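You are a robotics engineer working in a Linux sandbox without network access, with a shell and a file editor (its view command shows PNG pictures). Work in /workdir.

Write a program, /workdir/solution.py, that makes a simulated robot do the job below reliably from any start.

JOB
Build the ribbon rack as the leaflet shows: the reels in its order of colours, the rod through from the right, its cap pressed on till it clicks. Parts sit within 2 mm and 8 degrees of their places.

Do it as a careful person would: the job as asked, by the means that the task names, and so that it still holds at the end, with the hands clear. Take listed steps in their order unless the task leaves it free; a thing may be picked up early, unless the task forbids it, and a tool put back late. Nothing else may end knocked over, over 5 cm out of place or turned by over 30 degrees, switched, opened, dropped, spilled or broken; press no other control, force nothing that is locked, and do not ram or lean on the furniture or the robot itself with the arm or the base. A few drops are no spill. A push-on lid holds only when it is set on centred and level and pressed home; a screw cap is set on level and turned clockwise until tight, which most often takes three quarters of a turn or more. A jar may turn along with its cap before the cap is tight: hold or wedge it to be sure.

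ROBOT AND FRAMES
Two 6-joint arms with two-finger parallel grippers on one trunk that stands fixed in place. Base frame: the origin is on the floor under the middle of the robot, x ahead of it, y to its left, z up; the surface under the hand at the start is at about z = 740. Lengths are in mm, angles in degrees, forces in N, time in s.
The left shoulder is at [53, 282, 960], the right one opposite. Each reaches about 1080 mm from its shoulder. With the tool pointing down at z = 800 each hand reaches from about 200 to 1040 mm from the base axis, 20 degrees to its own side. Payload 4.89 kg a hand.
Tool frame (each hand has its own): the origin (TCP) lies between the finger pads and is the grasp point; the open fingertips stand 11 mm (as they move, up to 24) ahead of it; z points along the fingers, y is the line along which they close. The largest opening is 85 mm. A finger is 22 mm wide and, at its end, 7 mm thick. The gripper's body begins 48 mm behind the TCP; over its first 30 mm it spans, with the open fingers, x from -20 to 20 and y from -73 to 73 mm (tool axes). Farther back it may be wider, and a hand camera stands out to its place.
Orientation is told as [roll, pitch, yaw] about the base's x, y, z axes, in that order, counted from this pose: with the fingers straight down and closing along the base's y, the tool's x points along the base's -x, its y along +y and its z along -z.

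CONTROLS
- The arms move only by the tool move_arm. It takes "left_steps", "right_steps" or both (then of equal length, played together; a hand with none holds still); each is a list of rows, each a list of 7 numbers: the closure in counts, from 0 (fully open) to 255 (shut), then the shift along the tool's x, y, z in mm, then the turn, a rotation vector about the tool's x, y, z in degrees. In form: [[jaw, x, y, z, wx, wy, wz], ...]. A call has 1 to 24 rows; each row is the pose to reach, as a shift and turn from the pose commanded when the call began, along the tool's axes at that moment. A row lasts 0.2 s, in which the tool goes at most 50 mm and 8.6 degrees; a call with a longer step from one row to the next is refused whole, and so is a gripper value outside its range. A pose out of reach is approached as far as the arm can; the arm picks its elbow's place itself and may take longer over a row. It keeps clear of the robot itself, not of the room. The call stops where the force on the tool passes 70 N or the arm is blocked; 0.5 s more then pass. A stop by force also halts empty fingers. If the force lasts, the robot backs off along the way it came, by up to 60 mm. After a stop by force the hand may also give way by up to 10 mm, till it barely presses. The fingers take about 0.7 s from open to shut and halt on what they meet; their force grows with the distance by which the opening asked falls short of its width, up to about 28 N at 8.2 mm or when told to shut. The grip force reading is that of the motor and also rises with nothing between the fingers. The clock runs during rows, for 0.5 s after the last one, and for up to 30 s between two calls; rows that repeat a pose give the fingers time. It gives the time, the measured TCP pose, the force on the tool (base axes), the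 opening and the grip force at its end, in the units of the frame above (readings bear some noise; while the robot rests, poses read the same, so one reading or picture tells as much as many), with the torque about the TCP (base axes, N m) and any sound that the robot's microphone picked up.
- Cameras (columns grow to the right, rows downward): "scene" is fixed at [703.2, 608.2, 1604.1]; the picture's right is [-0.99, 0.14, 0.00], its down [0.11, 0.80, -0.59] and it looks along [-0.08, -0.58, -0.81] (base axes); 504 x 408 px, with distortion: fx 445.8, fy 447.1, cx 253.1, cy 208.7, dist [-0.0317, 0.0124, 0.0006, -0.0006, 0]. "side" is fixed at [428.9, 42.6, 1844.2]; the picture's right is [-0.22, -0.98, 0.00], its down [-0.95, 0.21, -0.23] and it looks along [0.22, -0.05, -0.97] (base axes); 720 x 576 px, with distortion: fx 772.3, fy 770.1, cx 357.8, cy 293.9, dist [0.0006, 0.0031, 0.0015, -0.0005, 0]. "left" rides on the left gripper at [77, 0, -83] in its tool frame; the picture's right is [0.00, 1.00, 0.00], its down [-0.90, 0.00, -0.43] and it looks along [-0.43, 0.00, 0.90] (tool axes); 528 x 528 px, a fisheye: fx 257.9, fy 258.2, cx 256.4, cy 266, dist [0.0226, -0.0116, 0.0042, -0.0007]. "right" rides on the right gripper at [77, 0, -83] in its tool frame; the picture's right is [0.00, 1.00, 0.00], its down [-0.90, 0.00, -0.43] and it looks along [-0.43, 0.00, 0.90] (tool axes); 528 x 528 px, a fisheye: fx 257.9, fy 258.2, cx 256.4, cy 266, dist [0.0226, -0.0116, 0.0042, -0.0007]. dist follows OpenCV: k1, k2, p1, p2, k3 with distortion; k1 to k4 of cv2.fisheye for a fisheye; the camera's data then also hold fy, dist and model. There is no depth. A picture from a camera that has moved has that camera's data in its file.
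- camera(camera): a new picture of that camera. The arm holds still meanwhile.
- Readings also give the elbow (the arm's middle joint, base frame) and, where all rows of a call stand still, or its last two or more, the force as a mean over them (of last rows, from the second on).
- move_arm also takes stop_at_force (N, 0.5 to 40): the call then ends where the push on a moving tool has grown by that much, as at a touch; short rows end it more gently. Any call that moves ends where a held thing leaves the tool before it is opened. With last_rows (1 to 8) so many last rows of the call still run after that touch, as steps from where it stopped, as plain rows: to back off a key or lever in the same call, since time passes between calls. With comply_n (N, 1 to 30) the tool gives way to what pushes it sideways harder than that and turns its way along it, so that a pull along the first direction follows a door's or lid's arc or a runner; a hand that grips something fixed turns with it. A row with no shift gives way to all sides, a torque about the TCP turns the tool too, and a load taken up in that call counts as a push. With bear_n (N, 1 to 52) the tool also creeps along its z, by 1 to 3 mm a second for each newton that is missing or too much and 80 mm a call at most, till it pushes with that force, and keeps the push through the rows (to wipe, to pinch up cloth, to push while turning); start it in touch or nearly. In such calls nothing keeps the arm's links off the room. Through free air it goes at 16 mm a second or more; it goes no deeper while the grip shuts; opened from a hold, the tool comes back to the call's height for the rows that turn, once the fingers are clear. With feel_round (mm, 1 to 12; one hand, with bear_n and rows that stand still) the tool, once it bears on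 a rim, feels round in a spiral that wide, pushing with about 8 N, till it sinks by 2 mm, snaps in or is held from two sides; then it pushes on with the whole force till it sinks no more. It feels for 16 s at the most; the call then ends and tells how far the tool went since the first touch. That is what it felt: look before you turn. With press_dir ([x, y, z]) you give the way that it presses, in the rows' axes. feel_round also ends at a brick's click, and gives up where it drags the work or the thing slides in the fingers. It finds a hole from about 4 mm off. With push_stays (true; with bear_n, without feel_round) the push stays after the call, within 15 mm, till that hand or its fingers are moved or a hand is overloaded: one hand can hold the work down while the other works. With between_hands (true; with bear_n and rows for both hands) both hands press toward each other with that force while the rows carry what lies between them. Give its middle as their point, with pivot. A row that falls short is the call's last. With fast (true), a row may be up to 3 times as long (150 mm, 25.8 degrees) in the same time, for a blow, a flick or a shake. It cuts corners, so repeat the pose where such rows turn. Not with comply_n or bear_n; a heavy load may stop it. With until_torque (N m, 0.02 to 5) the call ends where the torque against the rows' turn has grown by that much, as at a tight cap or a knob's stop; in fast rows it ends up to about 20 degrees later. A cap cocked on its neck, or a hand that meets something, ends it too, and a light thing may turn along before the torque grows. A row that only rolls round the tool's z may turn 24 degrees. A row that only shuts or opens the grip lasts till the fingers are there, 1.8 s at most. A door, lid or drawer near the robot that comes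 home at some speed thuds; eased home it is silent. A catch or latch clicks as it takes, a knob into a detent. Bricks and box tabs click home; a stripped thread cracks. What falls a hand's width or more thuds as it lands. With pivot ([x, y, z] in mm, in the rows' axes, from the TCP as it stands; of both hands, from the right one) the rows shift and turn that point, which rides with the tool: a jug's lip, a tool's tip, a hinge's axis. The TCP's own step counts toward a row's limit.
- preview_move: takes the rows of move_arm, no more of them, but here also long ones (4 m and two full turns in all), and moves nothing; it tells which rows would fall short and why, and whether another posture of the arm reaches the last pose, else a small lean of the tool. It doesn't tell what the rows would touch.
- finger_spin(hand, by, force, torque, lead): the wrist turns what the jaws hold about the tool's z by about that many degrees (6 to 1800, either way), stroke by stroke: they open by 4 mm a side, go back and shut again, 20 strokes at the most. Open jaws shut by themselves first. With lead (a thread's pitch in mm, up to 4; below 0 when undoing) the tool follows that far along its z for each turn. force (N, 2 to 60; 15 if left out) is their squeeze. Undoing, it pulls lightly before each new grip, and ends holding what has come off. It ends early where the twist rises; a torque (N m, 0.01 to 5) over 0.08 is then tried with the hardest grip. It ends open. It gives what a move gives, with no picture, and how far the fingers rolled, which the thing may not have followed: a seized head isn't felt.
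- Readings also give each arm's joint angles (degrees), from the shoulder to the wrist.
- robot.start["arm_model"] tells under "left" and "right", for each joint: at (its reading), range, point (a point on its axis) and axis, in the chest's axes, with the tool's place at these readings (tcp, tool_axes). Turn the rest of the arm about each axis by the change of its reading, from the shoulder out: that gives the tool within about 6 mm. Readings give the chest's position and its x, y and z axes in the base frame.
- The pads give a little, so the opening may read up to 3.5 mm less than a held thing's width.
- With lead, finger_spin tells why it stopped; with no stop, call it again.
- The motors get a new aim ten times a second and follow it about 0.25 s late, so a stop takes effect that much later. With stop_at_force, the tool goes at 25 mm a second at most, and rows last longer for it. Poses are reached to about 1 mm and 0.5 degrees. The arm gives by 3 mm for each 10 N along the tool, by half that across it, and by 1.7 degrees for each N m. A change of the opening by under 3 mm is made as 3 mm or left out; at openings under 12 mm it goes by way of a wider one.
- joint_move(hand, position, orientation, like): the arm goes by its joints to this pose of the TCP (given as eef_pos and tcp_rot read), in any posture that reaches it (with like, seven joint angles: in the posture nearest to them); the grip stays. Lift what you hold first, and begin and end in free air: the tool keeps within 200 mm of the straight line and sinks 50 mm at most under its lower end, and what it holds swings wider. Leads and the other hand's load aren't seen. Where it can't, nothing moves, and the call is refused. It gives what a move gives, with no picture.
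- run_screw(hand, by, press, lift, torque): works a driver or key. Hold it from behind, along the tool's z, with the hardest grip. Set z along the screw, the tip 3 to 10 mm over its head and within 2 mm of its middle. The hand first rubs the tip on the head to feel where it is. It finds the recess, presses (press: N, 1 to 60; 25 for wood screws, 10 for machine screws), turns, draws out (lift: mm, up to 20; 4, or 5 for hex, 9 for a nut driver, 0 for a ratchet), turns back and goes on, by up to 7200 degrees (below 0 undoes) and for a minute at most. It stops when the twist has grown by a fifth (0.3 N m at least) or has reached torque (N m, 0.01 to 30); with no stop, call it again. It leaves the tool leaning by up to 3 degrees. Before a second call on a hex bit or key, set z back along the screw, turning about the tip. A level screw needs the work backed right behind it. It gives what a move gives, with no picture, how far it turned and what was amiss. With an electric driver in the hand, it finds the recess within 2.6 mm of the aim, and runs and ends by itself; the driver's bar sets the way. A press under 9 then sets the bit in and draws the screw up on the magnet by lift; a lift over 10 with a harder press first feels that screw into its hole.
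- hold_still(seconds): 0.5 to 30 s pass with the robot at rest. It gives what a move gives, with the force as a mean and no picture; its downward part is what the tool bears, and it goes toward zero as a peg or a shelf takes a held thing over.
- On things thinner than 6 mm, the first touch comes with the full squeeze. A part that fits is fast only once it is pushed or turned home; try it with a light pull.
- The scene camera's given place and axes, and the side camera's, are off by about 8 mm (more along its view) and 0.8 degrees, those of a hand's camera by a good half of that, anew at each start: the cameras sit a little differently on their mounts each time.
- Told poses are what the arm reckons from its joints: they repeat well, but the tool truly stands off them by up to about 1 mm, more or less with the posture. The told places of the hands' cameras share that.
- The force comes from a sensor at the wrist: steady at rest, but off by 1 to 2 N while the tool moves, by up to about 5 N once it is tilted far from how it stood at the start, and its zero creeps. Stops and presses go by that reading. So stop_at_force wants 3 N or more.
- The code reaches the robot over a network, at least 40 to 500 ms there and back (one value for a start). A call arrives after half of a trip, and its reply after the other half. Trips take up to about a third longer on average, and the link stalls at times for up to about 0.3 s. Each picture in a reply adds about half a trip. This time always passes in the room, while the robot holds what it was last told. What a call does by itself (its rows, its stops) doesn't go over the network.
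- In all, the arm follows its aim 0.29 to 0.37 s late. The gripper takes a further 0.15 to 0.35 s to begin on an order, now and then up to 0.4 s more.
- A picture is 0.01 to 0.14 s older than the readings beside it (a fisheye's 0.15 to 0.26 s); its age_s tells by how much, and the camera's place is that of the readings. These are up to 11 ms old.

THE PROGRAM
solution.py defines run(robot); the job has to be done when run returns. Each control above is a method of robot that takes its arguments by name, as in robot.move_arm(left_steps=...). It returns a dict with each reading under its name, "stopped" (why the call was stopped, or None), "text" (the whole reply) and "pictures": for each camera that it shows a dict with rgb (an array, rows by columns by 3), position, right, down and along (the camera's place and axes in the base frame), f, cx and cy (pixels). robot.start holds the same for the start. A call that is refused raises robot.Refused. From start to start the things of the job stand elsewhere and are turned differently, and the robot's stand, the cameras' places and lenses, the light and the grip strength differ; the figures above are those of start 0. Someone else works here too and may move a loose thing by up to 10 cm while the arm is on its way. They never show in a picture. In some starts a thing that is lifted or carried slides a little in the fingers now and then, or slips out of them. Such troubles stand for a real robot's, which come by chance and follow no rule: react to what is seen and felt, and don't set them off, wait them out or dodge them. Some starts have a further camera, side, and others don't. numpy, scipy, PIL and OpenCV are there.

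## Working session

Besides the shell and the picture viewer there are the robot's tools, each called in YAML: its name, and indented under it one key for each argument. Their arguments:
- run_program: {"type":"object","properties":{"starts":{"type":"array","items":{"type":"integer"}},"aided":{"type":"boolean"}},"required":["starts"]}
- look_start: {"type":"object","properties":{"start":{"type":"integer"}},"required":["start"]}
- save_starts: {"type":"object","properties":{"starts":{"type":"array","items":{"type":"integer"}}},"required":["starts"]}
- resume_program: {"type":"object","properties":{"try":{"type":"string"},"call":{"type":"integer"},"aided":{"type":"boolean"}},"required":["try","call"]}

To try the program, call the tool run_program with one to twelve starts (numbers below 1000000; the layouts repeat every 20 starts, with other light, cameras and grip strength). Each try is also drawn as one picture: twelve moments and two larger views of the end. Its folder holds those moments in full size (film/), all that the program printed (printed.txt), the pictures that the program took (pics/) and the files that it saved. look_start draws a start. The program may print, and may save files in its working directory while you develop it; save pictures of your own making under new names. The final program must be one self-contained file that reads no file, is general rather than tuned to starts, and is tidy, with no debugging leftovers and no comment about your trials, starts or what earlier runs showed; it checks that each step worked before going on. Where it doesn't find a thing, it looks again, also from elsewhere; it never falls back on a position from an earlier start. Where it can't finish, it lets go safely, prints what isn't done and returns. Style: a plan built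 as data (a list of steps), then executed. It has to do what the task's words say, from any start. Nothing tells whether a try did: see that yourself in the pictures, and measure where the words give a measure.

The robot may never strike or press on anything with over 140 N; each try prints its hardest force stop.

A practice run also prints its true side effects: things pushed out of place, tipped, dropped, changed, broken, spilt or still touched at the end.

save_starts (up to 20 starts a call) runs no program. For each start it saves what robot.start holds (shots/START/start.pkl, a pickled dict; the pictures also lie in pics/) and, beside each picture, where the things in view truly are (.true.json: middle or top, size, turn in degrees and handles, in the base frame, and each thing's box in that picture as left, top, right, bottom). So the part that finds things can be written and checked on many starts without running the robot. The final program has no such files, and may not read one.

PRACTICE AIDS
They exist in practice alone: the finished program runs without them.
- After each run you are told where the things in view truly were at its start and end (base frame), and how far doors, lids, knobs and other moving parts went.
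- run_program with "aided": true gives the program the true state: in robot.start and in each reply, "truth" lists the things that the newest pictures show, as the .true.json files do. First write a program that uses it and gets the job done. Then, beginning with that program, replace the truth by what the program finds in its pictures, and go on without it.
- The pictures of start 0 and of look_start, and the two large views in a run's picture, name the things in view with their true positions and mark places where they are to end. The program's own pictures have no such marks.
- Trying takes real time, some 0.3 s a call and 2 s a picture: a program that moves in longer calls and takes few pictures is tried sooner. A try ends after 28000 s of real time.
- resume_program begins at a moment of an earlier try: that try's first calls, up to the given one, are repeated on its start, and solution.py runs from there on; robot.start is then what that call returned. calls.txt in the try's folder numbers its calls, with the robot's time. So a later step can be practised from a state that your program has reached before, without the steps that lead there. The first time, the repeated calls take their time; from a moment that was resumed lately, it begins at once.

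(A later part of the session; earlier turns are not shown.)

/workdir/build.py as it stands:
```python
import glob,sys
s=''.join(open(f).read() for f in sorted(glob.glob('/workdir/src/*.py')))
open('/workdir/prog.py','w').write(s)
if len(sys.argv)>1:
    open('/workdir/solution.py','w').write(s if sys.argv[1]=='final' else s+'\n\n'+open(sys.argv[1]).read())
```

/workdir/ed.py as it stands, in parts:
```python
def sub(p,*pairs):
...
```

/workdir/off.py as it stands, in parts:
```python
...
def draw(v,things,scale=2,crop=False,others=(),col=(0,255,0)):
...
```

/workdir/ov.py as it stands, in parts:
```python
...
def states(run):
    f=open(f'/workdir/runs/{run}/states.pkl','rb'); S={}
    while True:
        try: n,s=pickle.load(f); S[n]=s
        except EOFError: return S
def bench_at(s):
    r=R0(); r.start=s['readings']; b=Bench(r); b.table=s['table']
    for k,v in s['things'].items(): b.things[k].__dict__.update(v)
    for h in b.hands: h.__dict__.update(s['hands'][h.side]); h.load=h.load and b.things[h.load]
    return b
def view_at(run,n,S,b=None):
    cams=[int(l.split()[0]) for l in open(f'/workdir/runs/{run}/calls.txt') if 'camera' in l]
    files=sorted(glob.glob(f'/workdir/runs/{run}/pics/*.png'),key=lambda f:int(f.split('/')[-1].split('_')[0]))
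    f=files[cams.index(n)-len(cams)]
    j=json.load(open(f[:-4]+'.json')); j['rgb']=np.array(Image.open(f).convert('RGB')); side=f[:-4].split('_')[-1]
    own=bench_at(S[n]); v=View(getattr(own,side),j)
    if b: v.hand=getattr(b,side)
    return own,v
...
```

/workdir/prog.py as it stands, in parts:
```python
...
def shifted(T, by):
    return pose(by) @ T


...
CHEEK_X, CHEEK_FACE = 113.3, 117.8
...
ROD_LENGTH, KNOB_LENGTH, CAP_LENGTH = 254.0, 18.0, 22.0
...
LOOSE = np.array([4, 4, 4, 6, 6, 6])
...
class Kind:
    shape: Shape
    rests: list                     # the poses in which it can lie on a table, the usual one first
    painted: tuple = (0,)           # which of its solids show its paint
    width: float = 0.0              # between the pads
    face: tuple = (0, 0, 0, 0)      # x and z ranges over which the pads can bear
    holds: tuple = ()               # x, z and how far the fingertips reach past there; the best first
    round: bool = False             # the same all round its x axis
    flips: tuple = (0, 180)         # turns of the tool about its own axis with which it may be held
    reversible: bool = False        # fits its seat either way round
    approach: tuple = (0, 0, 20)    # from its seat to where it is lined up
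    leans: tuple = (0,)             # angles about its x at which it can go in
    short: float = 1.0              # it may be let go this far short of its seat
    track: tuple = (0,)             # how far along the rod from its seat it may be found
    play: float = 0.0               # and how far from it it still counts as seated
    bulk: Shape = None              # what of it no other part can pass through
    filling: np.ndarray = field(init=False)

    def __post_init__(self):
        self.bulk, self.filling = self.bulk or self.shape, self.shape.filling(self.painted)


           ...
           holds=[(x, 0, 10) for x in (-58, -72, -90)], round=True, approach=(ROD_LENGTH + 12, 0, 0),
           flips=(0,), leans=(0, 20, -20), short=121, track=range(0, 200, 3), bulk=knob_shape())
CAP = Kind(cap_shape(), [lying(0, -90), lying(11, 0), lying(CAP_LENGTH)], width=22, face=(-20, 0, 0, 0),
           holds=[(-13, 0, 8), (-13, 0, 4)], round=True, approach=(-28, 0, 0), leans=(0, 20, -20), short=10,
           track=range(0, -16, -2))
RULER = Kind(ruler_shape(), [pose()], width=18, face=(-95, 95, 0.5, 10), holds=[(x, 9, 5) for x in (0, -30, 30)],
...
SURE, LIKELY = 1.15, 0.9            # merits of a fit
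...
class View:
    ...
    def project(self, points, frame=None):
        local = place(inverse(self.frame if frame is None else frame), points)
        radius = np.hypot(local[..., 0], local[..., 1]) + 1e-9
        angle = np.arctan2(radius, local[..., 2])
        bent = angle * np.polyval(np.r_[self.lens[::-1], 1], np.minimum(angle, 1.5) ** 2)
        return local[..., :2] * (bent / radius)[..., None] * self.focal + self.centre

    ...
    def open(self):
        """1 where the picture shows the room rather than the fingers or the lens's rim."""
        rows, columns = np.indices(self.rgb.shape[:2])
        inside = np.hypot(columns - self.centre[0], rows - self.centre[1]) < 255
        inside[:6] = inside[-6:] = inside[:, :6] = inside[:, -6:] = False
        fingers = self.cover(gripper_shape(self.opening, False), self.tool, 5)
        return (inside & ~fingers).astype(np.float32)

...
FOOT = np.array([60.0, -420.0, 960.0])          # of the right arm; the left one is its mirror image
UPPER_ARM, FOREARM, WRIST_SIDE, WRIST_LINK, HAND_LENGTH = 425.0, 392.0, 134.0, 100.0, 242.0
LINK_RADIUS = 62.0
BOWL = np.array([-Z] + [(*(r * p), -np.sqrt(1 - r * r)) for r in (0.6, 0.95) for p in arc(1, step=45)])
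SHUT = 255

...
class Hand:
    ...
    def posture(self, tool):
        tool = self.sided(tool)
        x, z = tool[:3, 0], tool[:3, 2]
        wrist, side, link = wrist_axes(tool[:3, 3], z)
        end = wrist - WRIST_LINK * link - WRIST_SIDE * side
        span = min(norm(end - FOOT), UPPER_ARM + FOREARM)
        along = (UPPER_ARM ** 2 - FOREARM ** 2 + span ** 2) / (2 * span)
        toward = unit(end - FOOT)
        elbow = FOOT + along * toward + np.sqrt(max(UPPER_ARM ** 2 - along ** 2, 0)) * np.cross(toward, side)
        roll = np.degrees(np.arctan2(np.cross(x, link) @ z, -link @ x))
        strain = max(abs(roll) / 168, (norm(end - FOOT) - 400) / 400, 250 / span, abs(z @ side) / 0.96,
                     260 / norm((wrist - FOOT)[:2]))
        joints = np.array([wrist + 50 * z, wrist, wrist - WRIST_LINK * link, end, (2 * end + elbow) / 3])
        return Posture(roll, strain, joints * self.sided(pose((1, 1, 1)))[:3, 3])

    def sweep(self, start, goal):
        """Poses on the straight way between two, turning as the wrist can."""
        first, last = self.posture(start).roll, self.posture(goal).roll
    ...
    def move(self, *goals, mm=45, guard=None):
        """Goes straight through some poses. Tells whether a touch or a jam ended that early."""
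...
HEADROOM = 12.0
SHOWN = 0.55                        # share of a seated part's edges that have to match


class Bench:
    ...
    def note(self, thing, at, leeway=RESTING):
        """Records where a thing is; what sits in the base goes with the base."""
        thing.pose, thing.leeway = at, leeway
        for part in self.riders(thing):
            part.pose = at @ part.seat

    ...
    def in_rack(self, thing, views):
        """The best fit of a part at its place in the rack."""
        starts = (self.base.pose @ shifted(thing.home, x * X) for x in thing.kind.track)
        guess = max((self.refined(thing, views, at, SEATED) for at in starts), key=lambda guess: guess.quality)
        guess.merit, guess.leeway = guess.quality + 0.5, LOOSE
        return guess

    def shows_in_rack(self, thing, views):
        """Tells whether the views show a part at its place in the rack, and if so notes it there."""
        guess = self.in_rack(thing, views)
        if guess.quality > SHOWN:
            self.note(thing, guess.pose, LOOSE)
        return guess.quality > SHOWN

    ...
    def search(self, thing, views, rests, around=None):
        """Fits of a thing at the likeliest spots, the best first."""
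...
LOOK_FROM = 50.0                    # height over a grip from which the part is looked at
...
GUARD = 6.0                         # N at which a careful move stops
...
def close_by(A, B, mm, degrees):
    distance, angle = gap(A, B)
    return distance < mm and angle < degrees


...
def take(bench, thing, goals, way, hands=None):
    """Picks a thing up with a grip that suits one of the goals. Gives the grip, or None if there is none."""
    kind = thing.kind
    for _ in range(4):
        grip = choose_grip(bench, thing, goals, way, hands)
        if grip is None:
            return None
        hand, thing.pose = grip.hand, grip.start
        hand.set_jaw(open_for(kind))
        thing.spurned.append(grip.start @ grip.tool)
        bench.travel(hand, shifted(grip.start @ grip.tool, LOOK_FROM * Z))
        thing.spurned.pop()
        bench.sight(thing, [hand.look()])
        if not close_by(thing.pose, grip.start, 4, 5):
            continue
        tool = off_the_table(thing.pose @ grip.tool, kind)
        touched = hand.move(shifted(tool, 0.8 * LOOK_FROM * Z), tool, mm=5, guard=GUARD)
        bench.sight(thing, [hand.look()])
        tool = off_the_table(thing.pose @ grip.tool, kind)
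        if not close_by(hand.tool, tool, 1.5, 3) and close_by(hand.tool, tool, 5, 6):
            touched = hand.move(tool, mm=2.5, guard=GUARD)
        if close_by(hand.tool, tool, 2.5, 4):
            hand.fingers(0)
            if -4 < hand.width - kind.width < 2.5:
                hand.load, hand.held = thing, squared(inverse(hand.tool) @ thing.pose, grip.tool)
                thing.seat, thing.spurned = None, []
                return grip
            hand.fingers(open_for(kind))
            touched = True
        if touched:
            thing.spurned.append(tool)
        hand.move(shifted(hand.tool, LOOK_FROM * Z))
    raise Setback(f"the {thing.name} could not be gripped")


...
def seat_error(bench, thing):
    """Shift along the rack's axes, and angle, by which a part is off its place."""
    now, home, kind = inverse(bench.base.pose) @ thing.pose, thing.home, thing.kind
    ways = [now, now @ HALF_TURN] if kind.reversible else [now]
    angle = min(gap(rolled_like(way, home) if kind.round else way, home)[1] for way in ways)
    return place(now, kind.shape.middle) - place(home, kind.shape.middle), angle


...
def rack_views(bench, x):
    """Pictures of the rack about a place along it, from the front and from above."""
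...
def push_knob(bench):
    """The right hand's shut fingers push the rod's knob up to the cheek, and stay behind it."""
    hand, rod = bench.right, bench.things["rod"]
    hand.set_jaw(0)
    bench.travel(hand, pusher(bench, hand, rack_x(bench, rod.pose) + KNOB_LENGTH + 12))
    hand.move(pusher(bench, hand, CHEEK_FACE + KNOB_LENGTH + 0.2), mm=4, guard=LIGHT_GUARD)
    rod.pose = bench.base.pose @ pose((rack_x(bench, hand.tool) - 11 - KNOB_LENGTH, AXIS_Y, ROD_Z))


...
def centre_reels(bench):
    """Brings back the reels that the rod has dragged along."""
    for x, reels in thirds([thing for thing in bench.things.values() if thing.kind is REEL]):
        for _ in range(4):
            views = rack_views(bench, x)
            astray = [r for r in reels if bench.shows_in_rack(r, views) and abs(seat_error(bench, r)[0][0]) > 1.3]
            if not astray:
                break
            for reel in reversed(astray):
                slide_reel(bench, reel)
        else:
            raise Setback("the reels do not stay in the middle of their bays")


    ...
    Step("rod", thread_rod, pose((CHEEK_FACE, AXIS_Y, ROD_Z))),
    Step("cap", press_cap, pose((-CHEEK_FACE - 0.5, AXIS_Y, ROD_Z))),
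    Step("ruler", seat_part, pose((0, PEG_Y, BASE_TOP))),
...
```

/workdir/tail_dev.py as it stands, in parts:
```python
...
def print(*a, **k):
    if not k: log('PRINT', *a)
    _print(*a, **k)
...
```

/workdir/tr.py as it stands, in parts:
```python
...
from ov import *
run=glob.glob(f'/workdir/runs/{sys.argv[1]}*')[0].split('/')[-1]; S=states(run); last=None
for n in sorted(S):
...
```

```bash
cd /workdir; for s in 81 82 83 84 85 86 87 88; do echo == $s; grep -E "PRINT|  ! " runs/013_start$s/log.txt | grep -v "  !  \[" | grep -v "could not be gripped" | cut -c1-190 | sed 's/the force on the tool changed by as much as w/touch/'; done
```

```text
== 81
[318 914s]   ! stopped in row 7 (left hand): touch [] ('left', array([714.6, 141.9, 804.5]), array([ 0.7,  0.2, -0.1]))
[379 1078s] PRINT the rack is built
== 82
[62 160s]   ! stopped in row 10 (left hand): the force on the tool changed by as much as  [] ('left', array([ 675.4, -108.8,  814.3]), array([0.7, 1.5, 0.3]))
[114 263s]   ! stopped in row 10 (left hand): the force on the tool changed by as much as  [] ('left', array([675.4, -11.5, 810.4]), array([0.9, 0.4, 0.5]))
[192 452s] PRINT green reel: the green reel is not where it was
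[231 553s]   ! stopped in row 19 (right hand): the force on the tool changed by as much as [] ('right', array([675. , -48.8, 796.8]), array([ 0.2, -0.1,  2.8]))
[306 725s] PRINT rod: the rod does not sit in its place
[315 752s] PRINT rod: the rod does not sit in its place
[324 779s] PRINT rod: the rod does not sit in its place
[333 806s] PRINT rod: the rod does not sit in its place
[369 899s]   ! stopped in row 7 (left hand): touch [] ('left', array([675.1, 155.4, 804. ]), array([1.9, 3.7, 0.1]))
[436 1061s] PRINT the rack is built
== 83
[46 146s] PRINT standing the base: the base is not where it was
[111 309s]   ! stopped in row 10 (left hand): the force on the tool changed by as much as  [] ('left', array([578.3,  61.3, 810.6]), array([-1.2, -0.5,  0.1]))
[115 317s]   ! stopped in row 11 (left hand): the force on the tool changed by as much as  [] ('left', array([578.4,  61.6, 810.6]), array([-1.1, -0.5,  1. ]))
[119 326s]   ! stopped in row 10 (left hand): the force on the tool changed by as much as  [] ('left', array([577.7,  60.8, 811.8]), array([-0.9, -0.1,  0.7]))
[147 391s]   ! stopped in row 9 (left hand): touch [] ('left', array([579. ,  -2.6, 810.8]), array([-1.2,  0.3,  0.6]))
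[151 399s]   ! stopped in row 10 (left hand): the force on the tool changed by as much as  [] ('left', array([579.1,  -3. , 810.8]), array([-0.4,  0.1,  0.3]))
[155 407s]   ! stopped in row 9 (left hand): touch [] ('left', array([579. ,  -3.3, 811.6]), array([-1.5, -0.7,  1.1]))
[173 448s]   ! stopped in row 11 (left hand): the force on the tool changed by as much as  [] ('left', array([579.1, -33.5, 814.6]), array([-0.9, -0.3, -1.1]))
[191 490s]   ! stopped in row 10 (left hand): the force on the tool changed by as much as  [] ('left', array([579.1, -65.1, 810.2]), array([-1.2, -1. , -0.9]))
[257 676s]   ! stopped in row 19 (right hand): the held thing left the tool; the commanded [] ('right', array([ 611.8, -111.8,  878.6]), array([ 0.4, -1.3,  0.3]))
[257 676s] PRINT blue reel: the blue reel has left the right hand
[288 762s]   ! stopped in row 19 (right hand): the force on the tool changed by as much as [] ('right', array([578.9, -38.6, 799.2]), array([ 0.8, -0.2,  0.3]))
[543 1350s] PRINT not done: cap, ruler, centring the reels
== 84
[62 163s]   ! stopped in row 10 (left hand): the force on the tool changed by as much as  [] ('left', array([ 739.6, -198.9,  816.2]), array([-0.7, -0.6,  2.2]))
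[66 170s]   ! stopped in row 11 (left hand): the force on the tool changed by as much as  [] ('left', array([ 739.6, -199.2,  816.1]), array([-0.9, -0.6,  1.7]))
[94 226s]   ! stopped in row 11 (left hand): the force on the tool changed by as much as  [] ('left', array([727.5, -40.5, 811. ]), array([-1.4,  0.2, -0.1]))
[98 234s]   ! stopped in row 10 (left hand): the force on the tool changed by as much as  [] ('left', array([727.6, -39.7, 811.2]), array([-1.1, -0.3,  0.2]))
[102 241s]   ! stopped in row 10 (left hand): the force on the tool changed by as much as  [] ('left', array([728.1, -41. , 811.7]), array([-1.3,  0.1,  0.3]))
[182 426s]   ! stopped in row 7 (right hand): the held thing left the tool; the commanded  [] ('right', array([ 768.6, -231.7,  858.4]), array([ 1.9, -0.8,  1.7]))
[182 426s] PRINT orange reel: the orange reel has left the right hand
[315 790s] PRINT rod: the rod does not sit in its place
[345 876s]   ! stopped in row 6 (left hand): touch [] ('left', array([720. ,  63.6, 804. ]), array([-1.4,  2.5, -0.3]))
[404 1023s] PRINT the rack is built
== 85
[51 138s]   ! stopped in row 10 (left hand): the force on the tool changed by as much as  [] ('left', array([745.6, 177.8, 814.1]), array([ 0.1, -0.9, -0.2]))
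[55 145s]   ! stopped in row 10 (left hand): the force on the tool changed by as much as  [] ('left', array([745.3, 179. , 815.7]), array([-0.9, -1.2,  1.4]))
[72 184s]   ! stopped in row 10 (left hand): the force on the tool changed by as much as  [] ('left', array([737.9, -46.3, 814.5]), array([-0.3, -1.3,  0.2]))
[141 334s]   ! stopped in row 9 (left hand): touch [] ('left', array([740.8,  18.5, 810.8]), array([-1.4, -1.3,  0.3]))
[159 370s]   ! stopped in row 10 (left hand): the force on the tool changed by as much as  [] ('left', array([740.5, -11.9, 811.3]), array([-1.1, -1.5,  0.3]))
[163 377s]   ! stopped in row 10 (left hand): the force on the tool changed by as much as  [] ('left', array([739.9, -12.6, 810.5]), array([-0.8, -1.2, -0.1]))
[347 827s]   ! stopped in row 6 (left hand): touch [] ('left', array([745.7, 218.7, 803.8]), array([ 0.2, -0.8, -0.3]))
[440 1052s] PRINT the rack is built
== 86
[51 138s]   ! stopped in row 11 (left hand): the force on the tool changed by as much as  [] ('left', array([749.4,  97.4, 813.4]), array([-0.9, -0.7, -0.2]))
[81 198s]   ! stopped in row 11 (left hand): the force on the tool changed by as much as  [] ('left', array([749.6,  65.3, 810.2]), array([-0.1, -1. ,  0.2]))
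[109 254s]   ! stopped in row 10 (left hand): the force on the tool changed by as much as  [] ('left', array([749.5,   0.6, 811. ]), array([-0.4, -1. ,  0. ]))
[113 261s]   ! stopped in row 11 (left hand): the force on the tool changed by as much as  [] ('left', array([749.3,   0.4, 810.5]), array([-0.2, -0.9, -0.2]))
[117 267s]   ! stopped in row 7 (left hand): touch [] ('left', array([748.5,  -0.4, 825.5]), array([-0.6, -0.1,  0.8]))
[336 802s]   ! stopped in row 7 (left hand): touch [] ('left', array([748.8, 136.4, 804. ]), array([ 0.1,  0.1, -0.3]))
[402 959s] PRINT the rack is built
== 87
[62 168s]   ! stopped in row 10 (left hand): the force on the tool changed by as much as  [] ('left', array([ 723.9, -114.1,  813.9]), array([0. , 0.1, 0.1]))
[102 254s]   ! stopped in row 11 (left hand): the force on the tool changed by as much as  [] ('left', array([731.4,  14. , 811.2]), array([-0.1, -0.3,  0.2]))
[142 345s]   ! stopped in row 11 (left hand): the force on the tool changed by as much as  [] ('left', array([726.1, -80.7, 811.1]), array([-0.3, -0.8,  0.2]))
[223 558s]   ! stopped in row 20 (right hand): the force on the tool changed by as much as [] ('right', array([726.8, -53.5, 800. ]), array([-1. ,  1. , -0.9]))
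[315 796s]   ! stopped in row 7 (left hand): touch [] ('left', array([738.4, 149.9, 803.3]), array([0.1, 0.3, 0.3]))
[381 962s] PRINT the rack is built
== 88
[63 180s]   ! stopped in row 10 (left hand): the force on the tool changed by as much as  [] ('left', array([743. , 157.9, 821.3]), array([ 0. , -0.5,  1.5]))
[115 303s]   ! stopped in row 11 (left hand): the force on the tool changed by as much as  [] ('left', array([742.7,  62.9, 811.1]), array([ 0.3, -0.7,  0. ]))
[147 376s]   ! stopped in row 10 (left hand): the force on the tool changed by as much as  [] ('left', array([742.8,  -1.5, 811.1]), array([-0.2, -0.4,  0.4]))
[151 384s]   ! stopped in row 11 (left hand): the force on the tool changed by as much as  [] ('left', array([743.6,  -0.4, 811.4]), array([ 0.4, -0.3,  0.6]))
[239 620s]   ! stopped in row 7 (right hand): the force on the tool changed by as much as  [] ('right', array([742.9,   2. , 847.6]), array([0. , 0.1, 2.8]))
[357 938s]   ! stopped in row 7 (left hand): touch [] ('left', array([742.9, 197.6, 804.6]), array([-0.3,  0.3,  0.1]))
[383 1004s]   ! stopped in row 10 (right hand): the held thing left the tool; the commanded [] ('right', array([607.4, -23.1, 806.4]), array([-1.2, -0.3,  0.2]))
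[383 1004s] PRINT ruler: the ruler has left the right hand
[397 1045s]   ! stopped in row 8 (right hand): the force on the tool changed by as much as  [] ('right', array([687.6,  44.9, 796.6]), array([-1.3, -0.3,  1.2]))
[423 1114s] PRINT the rack is built
```

```bash
cd /workdir; export OMP_NUM_THREADS=1 OPENBLAS_NUM_THREADS=1; grep -n camera runs/013_start82/calls.txt | awk '{print $1}' | tr '\n' ' ' | tail -c 200; cat > t_z.py <<'E'
from ov import *
ims=[]
for run,n in (('013_start82',387),('013_start85',365),('013_start84',363)):
    S=states(run); cams=[int(l.split()[0]) for l in open(f'/workdir/runs/{run}/calls.txt') if 'camera' in l]
    i=cams.index(n)
    for m in cams[i-1:i+1]:
        b=bench_at(S[n]); _,v=view_at(run,m,S,b); cap=b.things['cap']
        im=draw(v,[(cap.shape,cap.pose)],scale=5); raw=draw(v,[],scale=5)
        c=(v.project(cap.middle)*5).astype(int); cut=lambda a:a[c[1]-160:c[1]+160,c[0]-160:c[0]+160]
        ims.append(np.vstack([cut(im),cut(raw)]))
cv2.imwrite('v/a.png',np.hstack(ims))
E
python3 t_z.py
```

```text
331:331 333:333 340:340 342:342 345:345 347:347 350:350 352:352 360:360 362:362 367:367 385:385 387:387 389:389 391:391 394:394 399:399 401:401 403:403 405:405 407:407 426:426 428:428 431:431 433:433 
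```

View /workdir/v/a.png

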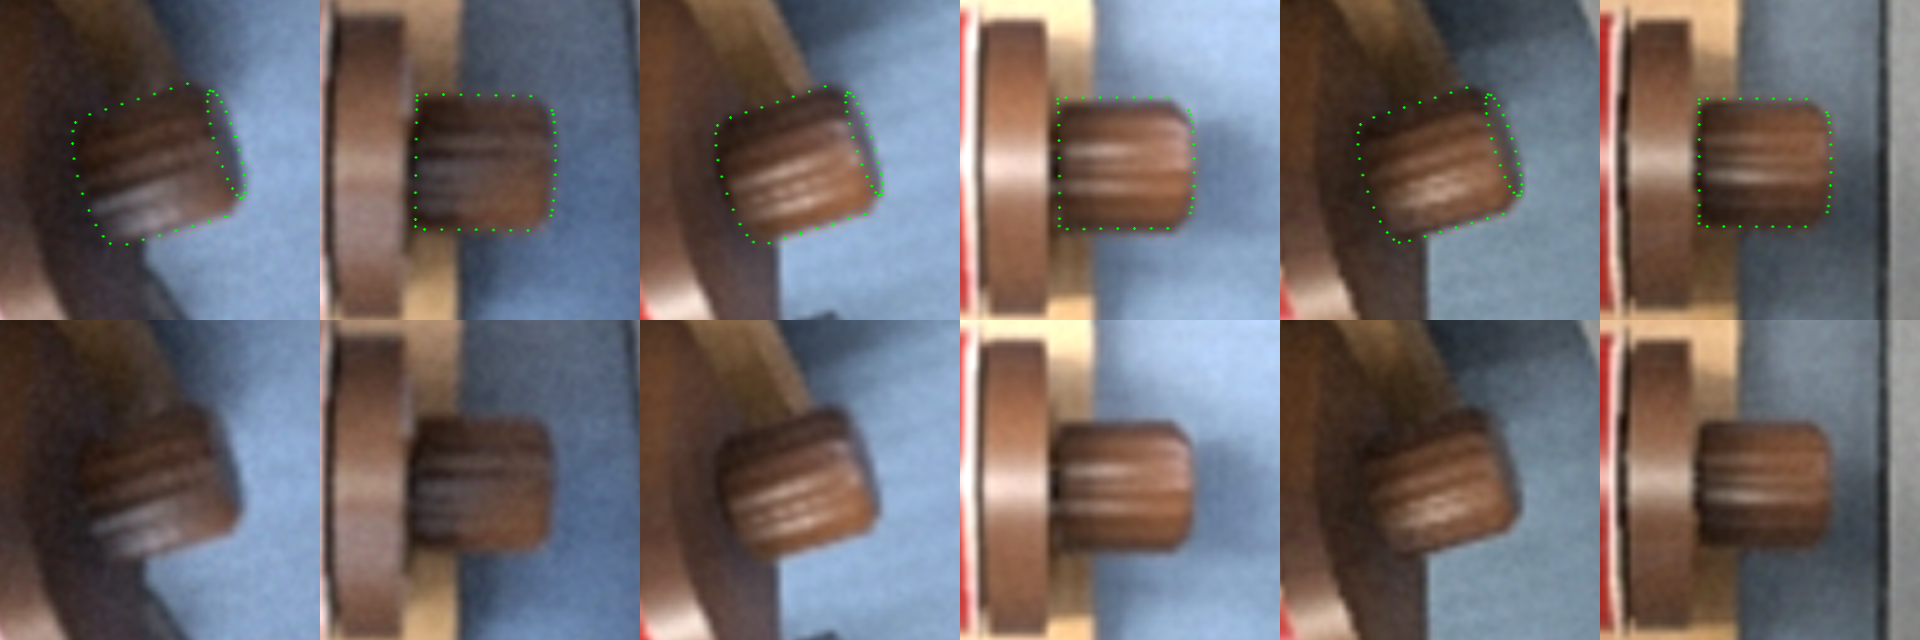

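```bash
cd /workdir; export OMP_NUM_THREADS=1 OPENBLAS_NUM_THREADS=1; cat ed.py; cat > /tmp/e.py <<'E'
import sys; sys.path.insert(0,'/workdir')
from ed import sub
sub('40','''        strain = max(abs(roll) / 168, (norm(end - FOOT) - 400) / 400, 250 / span, abs(z @ side) / 0.96,
                     260 / norm((wrist - FOOT)[:2]))
        joints = np.array([wrist + 50 * z, wrist, wrist - WRIST_LINK * link, end, (2 * end + elbow) / 3])
''','''        joints = np.array([wrist + 50 * z, wrist, wrist - WRIST_LINK * link, end, (2 * end + elbow) / 3])
        off_the_stand = max(1, (joints[:, ::2] - STAND_CORNER).max(1).min())
        strain = max(abs(roll) / 168, (norm(end - FOOT) - 400) / 400, 265 / span, z @ side / 0.96, z @ side / -0.8,
                     260 / norm((wrist - FOOT)[:2]), (LINK_RADIUS + 15) / off_the_stand)
''',
'''LINK_RADIUS = 62.0
''','''LINK_RADIUS = 62.0
STAND_CORNER = np.array([150.0, 805.0])         # x and z of the front edge of the robot's own stand
''')
sub('70','''        touched = hand.move(shifted(tool, 0.8 * LOOK_FROM * Z), tool, mm=5, guard=GUARD)
''','''        hand.move(shifted(tool, 0.8 * LOOK_FROM * Z), tool, mm=5, guard=GUARD)
        hindered = not close_by(hand.tool, tool, 2.5, 4)
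''','''            touched = hand.move(tool, mm=2.5, guard=GUARD)
''','''            hindered = hand.move(tool, mm=2.5, guard=GUARD) or not close_by(hand.tool, tool, 2.5, 4)
''','''            touched = True
        if touched:
''','''            hindered = True
        if hindered:
''')
sub('20','''    bulk: Shape = None ''','''    shown: float = 0.55             # share of its edges that have to show when it is there
    bulk: Shape = None ''',
'''           track=range(0, -16, -2))''','''           track=range(0, -16, -2), play=1, shown=0.42)''',
'''track=range(0, 200, 3), bulk''','''track=range(0, 200, 3), play=1, bulk''')
sub('50','''SHOWN = 0.55                        # share of a seated part's edges that have to match
''','',
'''guess.merit, guess.leeway = guess.quality + 0.5, LOOSE''','''guess.merit, guess.leeway = SURE + guess.quality - thing.kind.shown, LOOSE''',
'''        if guess.quality > SHOWN:
            self.note(thing, guess.pose, LOOSE)
        return guess.quality > SHOWN''','''        if guess.merit > SURE:
            self.note(thing, guess.pose, LOOSE)
        return guess.merit > SURE''')
sub('80','CHEEK_FACE + KNOB_LENGTH + 0.2), mm=4','CHEEK_FACE + KNOB_LENGTH - 1.5), mm=4',
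'abs(seat_error(bench, r)[0][0]) > 1.3]','abs(seat_error(bench, r)[0][0]) > 1.1]',
'        for _ in range(4):\n            views = rack_views(bench, x)','        for _ in range(5):\n            views = rack_views(bench, x)')
sub('90','-CHEEK_FACE - 0.5','-CHEEK_FACE - 1.2')
E
python3 /tmp/e.py; python3 build.py tail_dev.py; cat t_grip.py
```

```text
def sub(p,*pairs):
    p='/workdir/src/'+[f for f in __import__('os').listdir('/workdir/src') if f.startswith(p)][0]; s=open(p).read()
    for a,b in zip(pairs[::2],pairs[1::2]):
        if isinstance(a,tuple):
            i=s.index(a[0]); j=s.index(a[1],i+1) if a[1] else len(s); s=s[:i]+b+s[j:]
        else:
            assert s.count(a)==1,(s.count(a),a); s=s.replace(a,b)
    open(p,'w').write(s)
from off import *
import prog
def world(n):
    r=R0(); r.start=pickle.load(open(f'shots/{n%20}/start.pkl','rb')); b=Bench(r)
    b.table,W=pickle.load(open(f'v/world{n}.pkl','rb'))
    for k,(p,l) in W.items(): b.things[k].pose,b.things[k].leeway=p,l
    return b
def desc(g): return f"{g.hand.side[0]} c{g.cost:.1f} t{tilt(g.start@g.tool):.0f}/{tilt(g.goal@g.tool):.0f} s{g.short:.0f} cam{(g.goal@g.tool)[:3,0].round(1)}"
if __name__=='__main__':
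  for n in map(int,sys.argv[1:]):
    b=world(n); out=[f'{n}']; t0=time.time()
    last={}
    def take(bench,thing,goals,way,hands=None):
        t=time.time(); g=choose_grip(bench,thing,goals,way,hands); out.append(f"{thing.name[:3]}:{desc(g) if g else None}"+(f"({time.time()-t:.0f}s)" if time.time()-t>2 else '')); last['t']=thing; return g
    def set_down(bench,hand,goal): bench.note(last['t'],goal); out.append(f'-> {goal[:2,3].round()} {heading(goal):.0f}')
    prog.take=take; prog.set_down=set_down
    try:
        face_base(b)
        for st in [p for p in PLAN if p.seat is not None]:
            th=b.things[st.title]; g=fetch(b,th,st.seat,{'rod':[b.right],'cap':[b.left]}.get(th.name)); th.seat=st.seat; b.note(b.base,b.base.pose)
    except Setback as e: out.append(str(e))
    print(' | '.join(out),round(time.time()-t0),flush=True)
```

```bash
cd /workdir; export OMP_NUM_THREADS=1 OPENBLAS_NUM_THREADS=1; sed -i "s/th=b.things\[st.title\]; g=fetch(b,th,st.seat,/th=b.things[st.title]; th.home=st.seat; g=fetch(b,th,/; s/ cam{(g.goal@g.tool)\[:3,0\].round(1)}//" t_grip.py; (timeout 550 python3 t_grip.py 40 41 42 43 44 45 46 47 48 49 > o1 2>&1 & timeout 550 python3 t_grip.py 50 51 52 53 54 55 56 57 58 59 > o2 2>&1; wait); cat o1 o2 | python3 -c "
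import sys,re
for l in sys.stdin:
    parts=l.strip().split(' | ')
    print(parts[0],' | '.join(p for p in parts[1:] if not re.search(r' c[0-5]\.',p) or p.startswith(('cap','bas'))))"
```

```text
40 red:r c6.0 t49/41 s0 | ora:r c6.4 t49/41 s0 | cap:l c6.4 t49/41 s0
41 red:r c6.0 t49/41 s0 | cap:l c6.0 t49/41 s0
42 red:r c6.1 t49/41 s0 | cap:l c6.2 t49/41 s0
43 bas:r c0.5 t0/0 s0 | -> [565.  15.] -90 | red:r c6.2 t49/41 s0 | cap:l c6.7 t49/41 s0
44 cap:l c6.2 t49/41 s0
45 red:r c6.5 t49/41 s0 | ora:r c6.2 t49/41 s0 | pur:r c6.5 t56/34 s0 | cap:l c6.4 t49/41 s0
46 pur:r c6.0 t49/41 s0 | cap:l c6.7 t49/41 s0
47 red:r c6.0 t49/41 s0 | pur:r c6.0 t49/41 s0 | cap:l c6.2 t49/41 s0
48 bas:l c0.9 t0/0 s0 | -> [730.  45.] -90 | red:r c6.2 t49/41 s0 | ora:r c6.0 t49/41 s0 | pur:r c6.4 t56/34 s0 | cap:l c5.5 t49/41 s0
49 ora:r c6.2 t49/41 s0 | pur:r c6.1 t49/41 s0 | cap:l c7.6 t49/41 s0
50 red:r c6.0 t49/41 s0 | pur:r c6.1 t49/41 s0 | cap:l c6.4 t49/41 s0
51 bas:r c0.4 t0/0 s0 | -> [640. -60.] -78 | cap:l c7.1 t49/41 s0
52 bas:r c1.1 t0/0 s0 | -> [745.   0.] -102 | red:r c6.1 t49/41 s0 | pur:r c6.5 t52/38 s0 | cap:l c6.6 t49/41 s0
53 bas:l c0.3 t0/0 s0 | -> [670.  30.] -78 | red:r c6.3 t49/41 s0 | cap:l c6.7 t49/41 s0
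54 bas:r c0.5 t0/0 s0 | -> [685. -45.] -90 | cap:l c8.2 t49/41 s0
55 gre:r c6.3 t41/49 s0 | cap:l c6.8 t49/41 s0
56 red:r c6.1 t49/41 s0 | pur:r c6.2 t49/41 s0 | cap:l c6.7 t49/41 s0
57 cap:l c6.7 t49/41 s0
58 cap:l c6.7 t49/41 s0
59 cap:l c6.8 t49/41 s0
```

```bash
cd /workdir; cat > sm.py <<'E'
# usage: sm.py RUNPREFIX : summary of the logs of a run
import sys,glob,re
for d in sorted(glob.glob(f'/workdir/runs/{sys.argv[1]}*'),key=lambda d:int(d.split('start')[-1])):
    L=open(d+'/log.txt').read().split('\n'); step=None; touches={}
    for l in L:
        if 'STEP' in l: step=l.split('STEP ')[1].split(' cpu')[0]
        if 'force on the tool' in l: touches[step]=touches.get(step,0)+1
    low=lambda key,k:min([float(x) for l in L if key in l for x in re.findall(rf' {k}(\d\.\d+)',l)[:1]] or [9])
    print('==',d.split('/')[-1],L[-2],'touch',{k.replace('divider ','d').replace(' cheek','C').replace(' reel',''):v for k,v in touches.items() if v>1 or 'div' not in k and 'cheek' not in k and k!='cap'},
          'min m base',low('sight base','m'),'held',low('held','m'),'q cap',low('in_rack cap','q'),'rod',low('in_rack rod','q'))
    last=None
    for l in L:
        if 'PRINT' in l or 'Error' in l:
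            t=l.split('] ',1)[-1]
            if t!=last and 'is built' not in t: print('    ',l[:150])
            last=t
E
```

```text
(no output)
```

run_program:
  starts: [89,90,91,92,93,94,95,96,97,98,99,100]
  aided: true

```text
start 89: the program ran to its end; ended at 1055 s after 391 calls; force stops 0; side effects: none; picture: runs/015_start89/film.png
truly, at the start (base frame, mm): rack base middle [777.0, -81.0, 758.0], turned -91.0 degrees; end cheek middle [750.0, 264.0, 784.0], turned -90.0 degrees; divider middle [660.0, 310.0, 778.0], turned -90.0 degrees; divider middle [660.0, 264.0, 778.0], turned -90.0 degrees; divider middle [660.0, 172.0, 778.0], turned -90.0 degrees; divider middle [750.0, 310.0, 778.0], turned -90.0 degrees; divider middle [750.0, 218.0, 778.0], turned -90.0 degrees; divider middle [750.0, 172.0, 778.0], turned -90.0 degrees; end cheek middle [660.0, 218.0, 784.0], turned -90.0 degrees; ribbon reel middle [734.0, -491.0, 751.0], turned -62.0 degrees; ribbon reel middle [886.0, -226.0, 751.0], turned 90.0 degrees; ribbon reel middle [635.0, -522.0, 751.0], turned 180.0 degrees; ribbon reel middle [782.0, -319.0, 751.0], turned 80.0 degrees; ribbon reel middle [933.0, -507.0, 751.0], turned 111.0 degrees; ribbon reel middle [991.0, -330.0, 751.0], turned -121.0 degrees; ribbon reel middle [609.0, -367.0, 751.0], turned -158.0 degrees
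truly, at the end (base frame, mm): rack base middle [777.0, -81.0, 758.0], turned -91.0 degrees; end cheek middle [788.0, -195.0, 787.0], turned -91.0 degrees; divider middle [789.0, -129.0, 781.0], turned -91.0 degrees; divider middle [789.0, -98.0, 781.0], turned -91.0 degrees; divider middle [791.0, -2.0, 781.0], turned -91.0 degrees; divider middle [789.0, -161.0, 781.0], turned -91.0 degrees; divider middle [790.0, -65.0, 781.0], turned -91.0 degrees; divider middle [790.0, -34.0, 781.0], turned -91.0 degrees; end cheek middle [791.0, 31.0, 787.0], turned -91.0 degrees; ribbon reel middle [791.0, 14.0, 789.0], turned -1.0 degrees; ribbon reel middle [791.0, -17.0, 790.0], turned -1.0 degrees; ribbon reel middle [790.0, -51.0, 789.0], turned 179.0 degrees; ribbon reel middle [790.0, -81.0, 789.0], turned -1.0 degrees; ribbon reel middle [789.0, -113.0, 790.0], turned -1.0 degrees; ribbon reel middle [789.0, -145.0, 790.0], turned -1.0 degrees; ribbon reel middle [789.0, -176.0, 790.0], turned 179.0 degrees
the rack is built

start 90: the simulator could not run this start; take another

start 91: the simulator could not run this start; take another

start 92: the program ran to its end; ended at 1019 s after 428 calls; force stops 0; side effects: none; picture: runs/015_start92/film.png
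truly, at the start (base frame, mm): rack base middle [769.0, -13.0, 758.0], turned 79.0 degrees; end cheek middle [836.0, 351.0, 784.0], turned -71.0 degrees; divider middle [736.0, 365.0, 778.0], turned -71.0 degrees; divider middle [751.0, 321.0, 778.0], turned -71.0 degrees; divider middle [781.0, 234.0, 778.0], turned -71.0 degrees; divider middle [821.0, 394.0, 778.0], turned -71.0 degrees; divider middle [851.0, 307.0, 778.0], turned -71.0 degrees; divider middle [867.0, 264.0, 778.0], turned -71.0 degrees; end cheek middle [766.0, 278.0, 784.0], turned -71.0 degrees; ribbon reel middle [716.0, -308.0, 751.0], turned -105.0 degrees; ribbon reel middle [893.0, -175.0, 751.0], turned 177.0 degrees; ribbon reel middle [675.0, -429.0, 751.0], turned 26.0 degrees; ribbon reel middle [806.0, -201.0, 751.0], turned 71.0 degrees; ribbon reel middle [767.0, -389.0, 751.0], turned -174.0 degrees; ribbon reel middle [911.0, -315.0, 751.0], turned 75.0 degrees; ribbon reel middle [535.0, -220.0, 751.0], turned 139.0 degrees
truly, at the end (base frame, mm): rack base middle [745.0, 0.0, 758.0], turned -102.0 degrees; end cheek middle [735.0, -114.0, 787.0], turned -102.0 degrees; divider middle [748.0, -50.0, 781.0], turned -102.0 degrees; divider middle [755.0, -19.0, 781.0], turned -102.0 degrees; divider middle [775.0, 74.0, 781.0], turned -102.0 degrees; divider middle [742.0, -81.0, 781.0], turned -102.0 degrees; divider middle [761.0, 12.0, 781.0], turned -102.0 degrees; divider middle [768.0, 43.0, 781.0], turned -102.0 degrees; end cheek middle [782.0, 107.0, 787.0], turned -102.0 degrees; ribbon reel middle [778.0, 90.0, 789.0], turned 168.0 degrees; ribbon reel middle [771.0, 59.0, 790.0], turned -12.0 degrees; ribbon reel middle [764.0, 28.0, 789.0], turned -12.0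 degrees; ribbon reel middle [758.0, -2.0, 789.0], turned 168.0 degrees; ribbon reel middle [751.0, -34.0, 789.0], turned 168.0 degrees; ribbon reel middle [745.0, -65.0, 790.0], turned 168.0 degrees; ribbon reel middle [738.0, -97.0, 790.0], turned 168.0 degrees
ruler: the ruler has left the left hand
the rack is built

start 93: the simulator could not run this start; take another

start 94: the simulator could not run this start; take another

start 95: the simulator could not run this start; take another

start 96: the program ran to its end; ended at 1180 s after 436 calls; force stops 0; side effects: none; picture: runs/015_start96/film.png
truly, at the start (base frame, mm): rack base middle [716.0, 22.0, 758.0], turned -91.0 degrees; end cheek middle [628.0, 320.0, 784.0], turned -65.0 degrees; divider middle [527.0, 324.0, 778.0], turned -65.0 degrees; divider middle [546.0, 282.0, 778.0], turned -65.0 degrees; divider middle [585.0, 199.0, 778.0], turned -65.0 degrees; divider middle [609.0, 362.0, 778.0], turned -65.0 degrees; divider middle [647.0, 278.0, 778.0], turned -65.0 degrees; divider middle [667.0, 237.0, 778.0], turned -65.0 degrees; end cheek middle [566.0, 240.0, 784.0], turned -65.0 degrees; ribbon reel middle [800.0, -356.0, 751.0], turned 28.0 degrees; ribbon reel middle [792.0, -205.0, 751.0], turned -11.0 degrees; ribbon reel middle [563.0, -418.0, 751.0], turned -164.0 degrees; ribbon reel middle [678.0, -254.0, 751.0], turned 82.0 degrees; ribbon reel middle [758.0, -468.0, 751.0], turned 107.0 degrees; ribbon reel middle [961.0, -281.0, 751.0], turned -89.0 degrees; ribbon reel middle [551.0, -160.0, 751.0], turned -174.0 degrees
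truly, at the end (base frame, mm): rack base middle [716.0, 22.0, 758.0], turned -91.0 degrees; end cheek middle [727.0, -91.0, 787.0], turned -91.0 degrees; divider middle [728.0, -26.0, 781.0], turned -91.0 degrees; divider middle [729.0, 6.0, 781.0], turned -91.0 degrees; divider middle [730.0, 101.0, 781.0], turned -91.0 degrees; divider middle [728.0, -57.0, 781.0], turned -91.0 degrees; divider middle [729.0, 38.0, 781.0], turned -91.0 degrees; divider middle [730.0, 70.0, 781.0], turned -91.0 degrees; end cheek middle [730.0, 135.0, 787.0], turned -91.0 degrees; ribbon reel middle [730.0, 118.0, 790.0], turned -1.0 degrees; ribbon reel middle [730.0, 85.0, 789.0], turned -1.0 degrees; ribbon reel middle [729.0, 54.0, 790.0], turned 179.0 degrees; ribbon reel middle [729.0, 23.0, 790.0], turned 179.0 degrees; ribbon reel middle [728.0, -10.0, 789.0], turned -1.0 degrees; ribbon reel middle [728.0, -42.0, 789.0], turned -1.0 degrees; ribbon reel middle [727.0, -73.0, 790.0], turned 179.0 degrees
the rack is built

start 97: the simulator could not run this start; take another

start 98: the simulator could not run this start; take another

start 99: the simulator could not run this start; take another

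start 100: the program ran to its end; ended at 1017 s after 410 calls; force stops 0; side effects: none; picture: runs/015_start100/film.png
truly, at the start (base frame, mm): rack base middle [714.0, -28.0, 758.0], turned -94.0 degrees; end cheek middle [757.0, 316.0, 784.0], turned -77.0 degrees; divider middle [658.0, 340.0, 778.0], turned -77.0 degrees; divider middle [669.0, 295.0, 778.0], turned -77.0 degrees; divider middle [690.0, 206.0, 778.0], turned -77.0 degrees; divider middle [746.0, 361.0, 778.0], turned -77.0 degrees; divider middle [767.0, 271.0, 778.0], turned -77.0 degrees; divider middle [778.0, 226.0, 778.0], turned -77.0 degrees; end cheek middle [680.0, 250.0, 784.0], turned -77.0 degrees; ribbon reel middle [622.0, -296.0, 751.0], turned 94.0 degrees; ribbon reel middle [822.0, -187.0, 751.0], turned 90.0 degrees; ribbon reel middle [708.0, -308.0, 751.0], turned 156.0 degrees; ribbon reel middle [722.0, -221.0, 751.0], turned -170.0 degrees; ribbon reel middle [883.0, -482.0, 751.0], turned -123.0 degrees; ribbon reel middle [916.0, -274.0, 751.0], turned 147.0 degrees; ribbon reel middle [683.0, -431.0, 751.0], turned 67.0 degrees
truly, at the end (base frame, mm): rack base middle [715.0, -28.0, 758.0], turned -94.0 degrees; end cheek middle [719.0, -142.0, 787.0], turned -94.0 degrees; divider middle [724.0, -76.0, 781.0], turned -94.0 degrees; divider middle [726.0, -45.0, 781.0], turned -94.0 degrees; divider middle [733.0, 50.0, 781.0], turned -94.0 degrees; divider middle [722.0, -108.0, 781.0], turned -94.0 degrees; divider middle [728.0, -13.0, 781.0], turned -94.0 degrees; divider middle [731.0, 18.0, 781.0], turned -94.0 degrees; end cheek middle [736.0, 84.0, 787.0], turned -94.0 degrees; ribbon reel middle [734.0, 66.0, 790.0],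 turned -4.0 degrees; ribbon reel middle [732.0, 35.0, 790.0], turned 176.0 degrees; ribbon reel middle [730.0, 3.0, 789.0], turned -4.0 degrees; ribbon reel middle [727.0, -29.0, 790.0], turned -4.0 degrees; ribbon reel middle [725.0, -59.0, 790.0], turned 176.0 degrees; ribbon reel middle [723.0, -93.0, 789.0], turned 176.0 degrees; ribbon reel middle [721.0, -124.0, 790.0], turned -4.0 degrees
the rack is built
```

```bash
cd /workdir; free -m; df -h /workdir | tail -1; du -sh runs; for s in 90 91 93 94 95 97 98 99; do echo "$s: $(ls runs/015_start$s 2>&1 | tr '\n' ' ') $(tail -1 runs/015_start$s/log.txt 2>/dev/null | cut -c1-100) $(stat -c %y runs/015_start$s/log.txt 2>/dev/null)"; done; for s in 89 92 96 100; do stat -c %y runs/015_start$s/log.txt; done; cat /sys/fs/cgroup/memory.max /sys/fs/cgroup/memory.peak /sys/fs/cgroup/memory.events 2>/dev/null
```

```text
               total        used        free      shared  buff/cache   available
Mem:            3984         340        3663          13         204        3644
Swap:              0           0           0
/dev/vda        252G  3.3G   78G   4% /
1.8G	runs
90: log.txt pics printed.txt solution.py states.pkl  [18 24s]   search base 8 views rests 1.76[709.  -0. 741.] 1.76[709.  -0. 741.] 1.74[710.  -0. 742.] 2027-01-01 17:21:29.391494895 +0000
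91: log.txt pics printed.txt solution.py states.pkl  [18 26s]   search base 8 views rests 0.49[559. 222. 740.] 0.47[455. -50. 735.] 0.47[455. -50. 735.] 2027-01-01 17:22:05.127496402 +0000
93: log.txt pics printed.txt solution.py states.pkl  [18 24s]   search base 8 views rests 1.64[585.  63. 741.] 1.63[586.  66. 742.] 1.56[586.  65. 741.] 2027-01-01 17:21:30.911494959 +0000
94: log.txt pics printed.txt solution.py states.pkl  [18 24s]   search base 8 views rests 0.87[613. -79. 735.] 0.86[613. -79. 735.] 0.78[613. -79. 735.] 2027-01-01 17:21:50.087495767 +0000
95: log.txt pics printed.txt solution.py states.pkl  [18 24s]   search base 8 views rests 1.85[ 621. -105.  745.] 1.67[ 620. -105.  744.] 1.43[ 620. -104 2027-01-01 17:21:46.723495626 +0000
97: log.txt pics printed.txt solution.py states.pkl  [40 81s]   search reel 8 views rests 2.01[ 708. -456.  751.] 1.92[ 796. -317.  751.] 1.89[ 636. -345 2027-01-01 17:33:25.095525082 +0000
98: log.txt pics printed.txt solution.py states.pkl  [41 83s]   search rod 8 views rests 1.61[ 793. -148.  760.] 0.90[792. -91. 760.] 0.83[796.  31. 760. 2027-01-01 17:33:30.435525307 +0000
99: log.txt pics printed.txt solution.py states.pkl  [41 76s]   search holder 8 views rests 1.54[701. 239. 739.] 1.53[701. 239. 739.] -0.84[713. -61. 740 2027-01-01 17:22:24.631497224 +0000
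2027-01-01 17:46:36.759558473 +0000
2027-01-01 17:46:56.455559304 +0000
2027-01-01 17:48:33.267563387 +0000
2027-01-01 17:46:28.083558107 +0000
```

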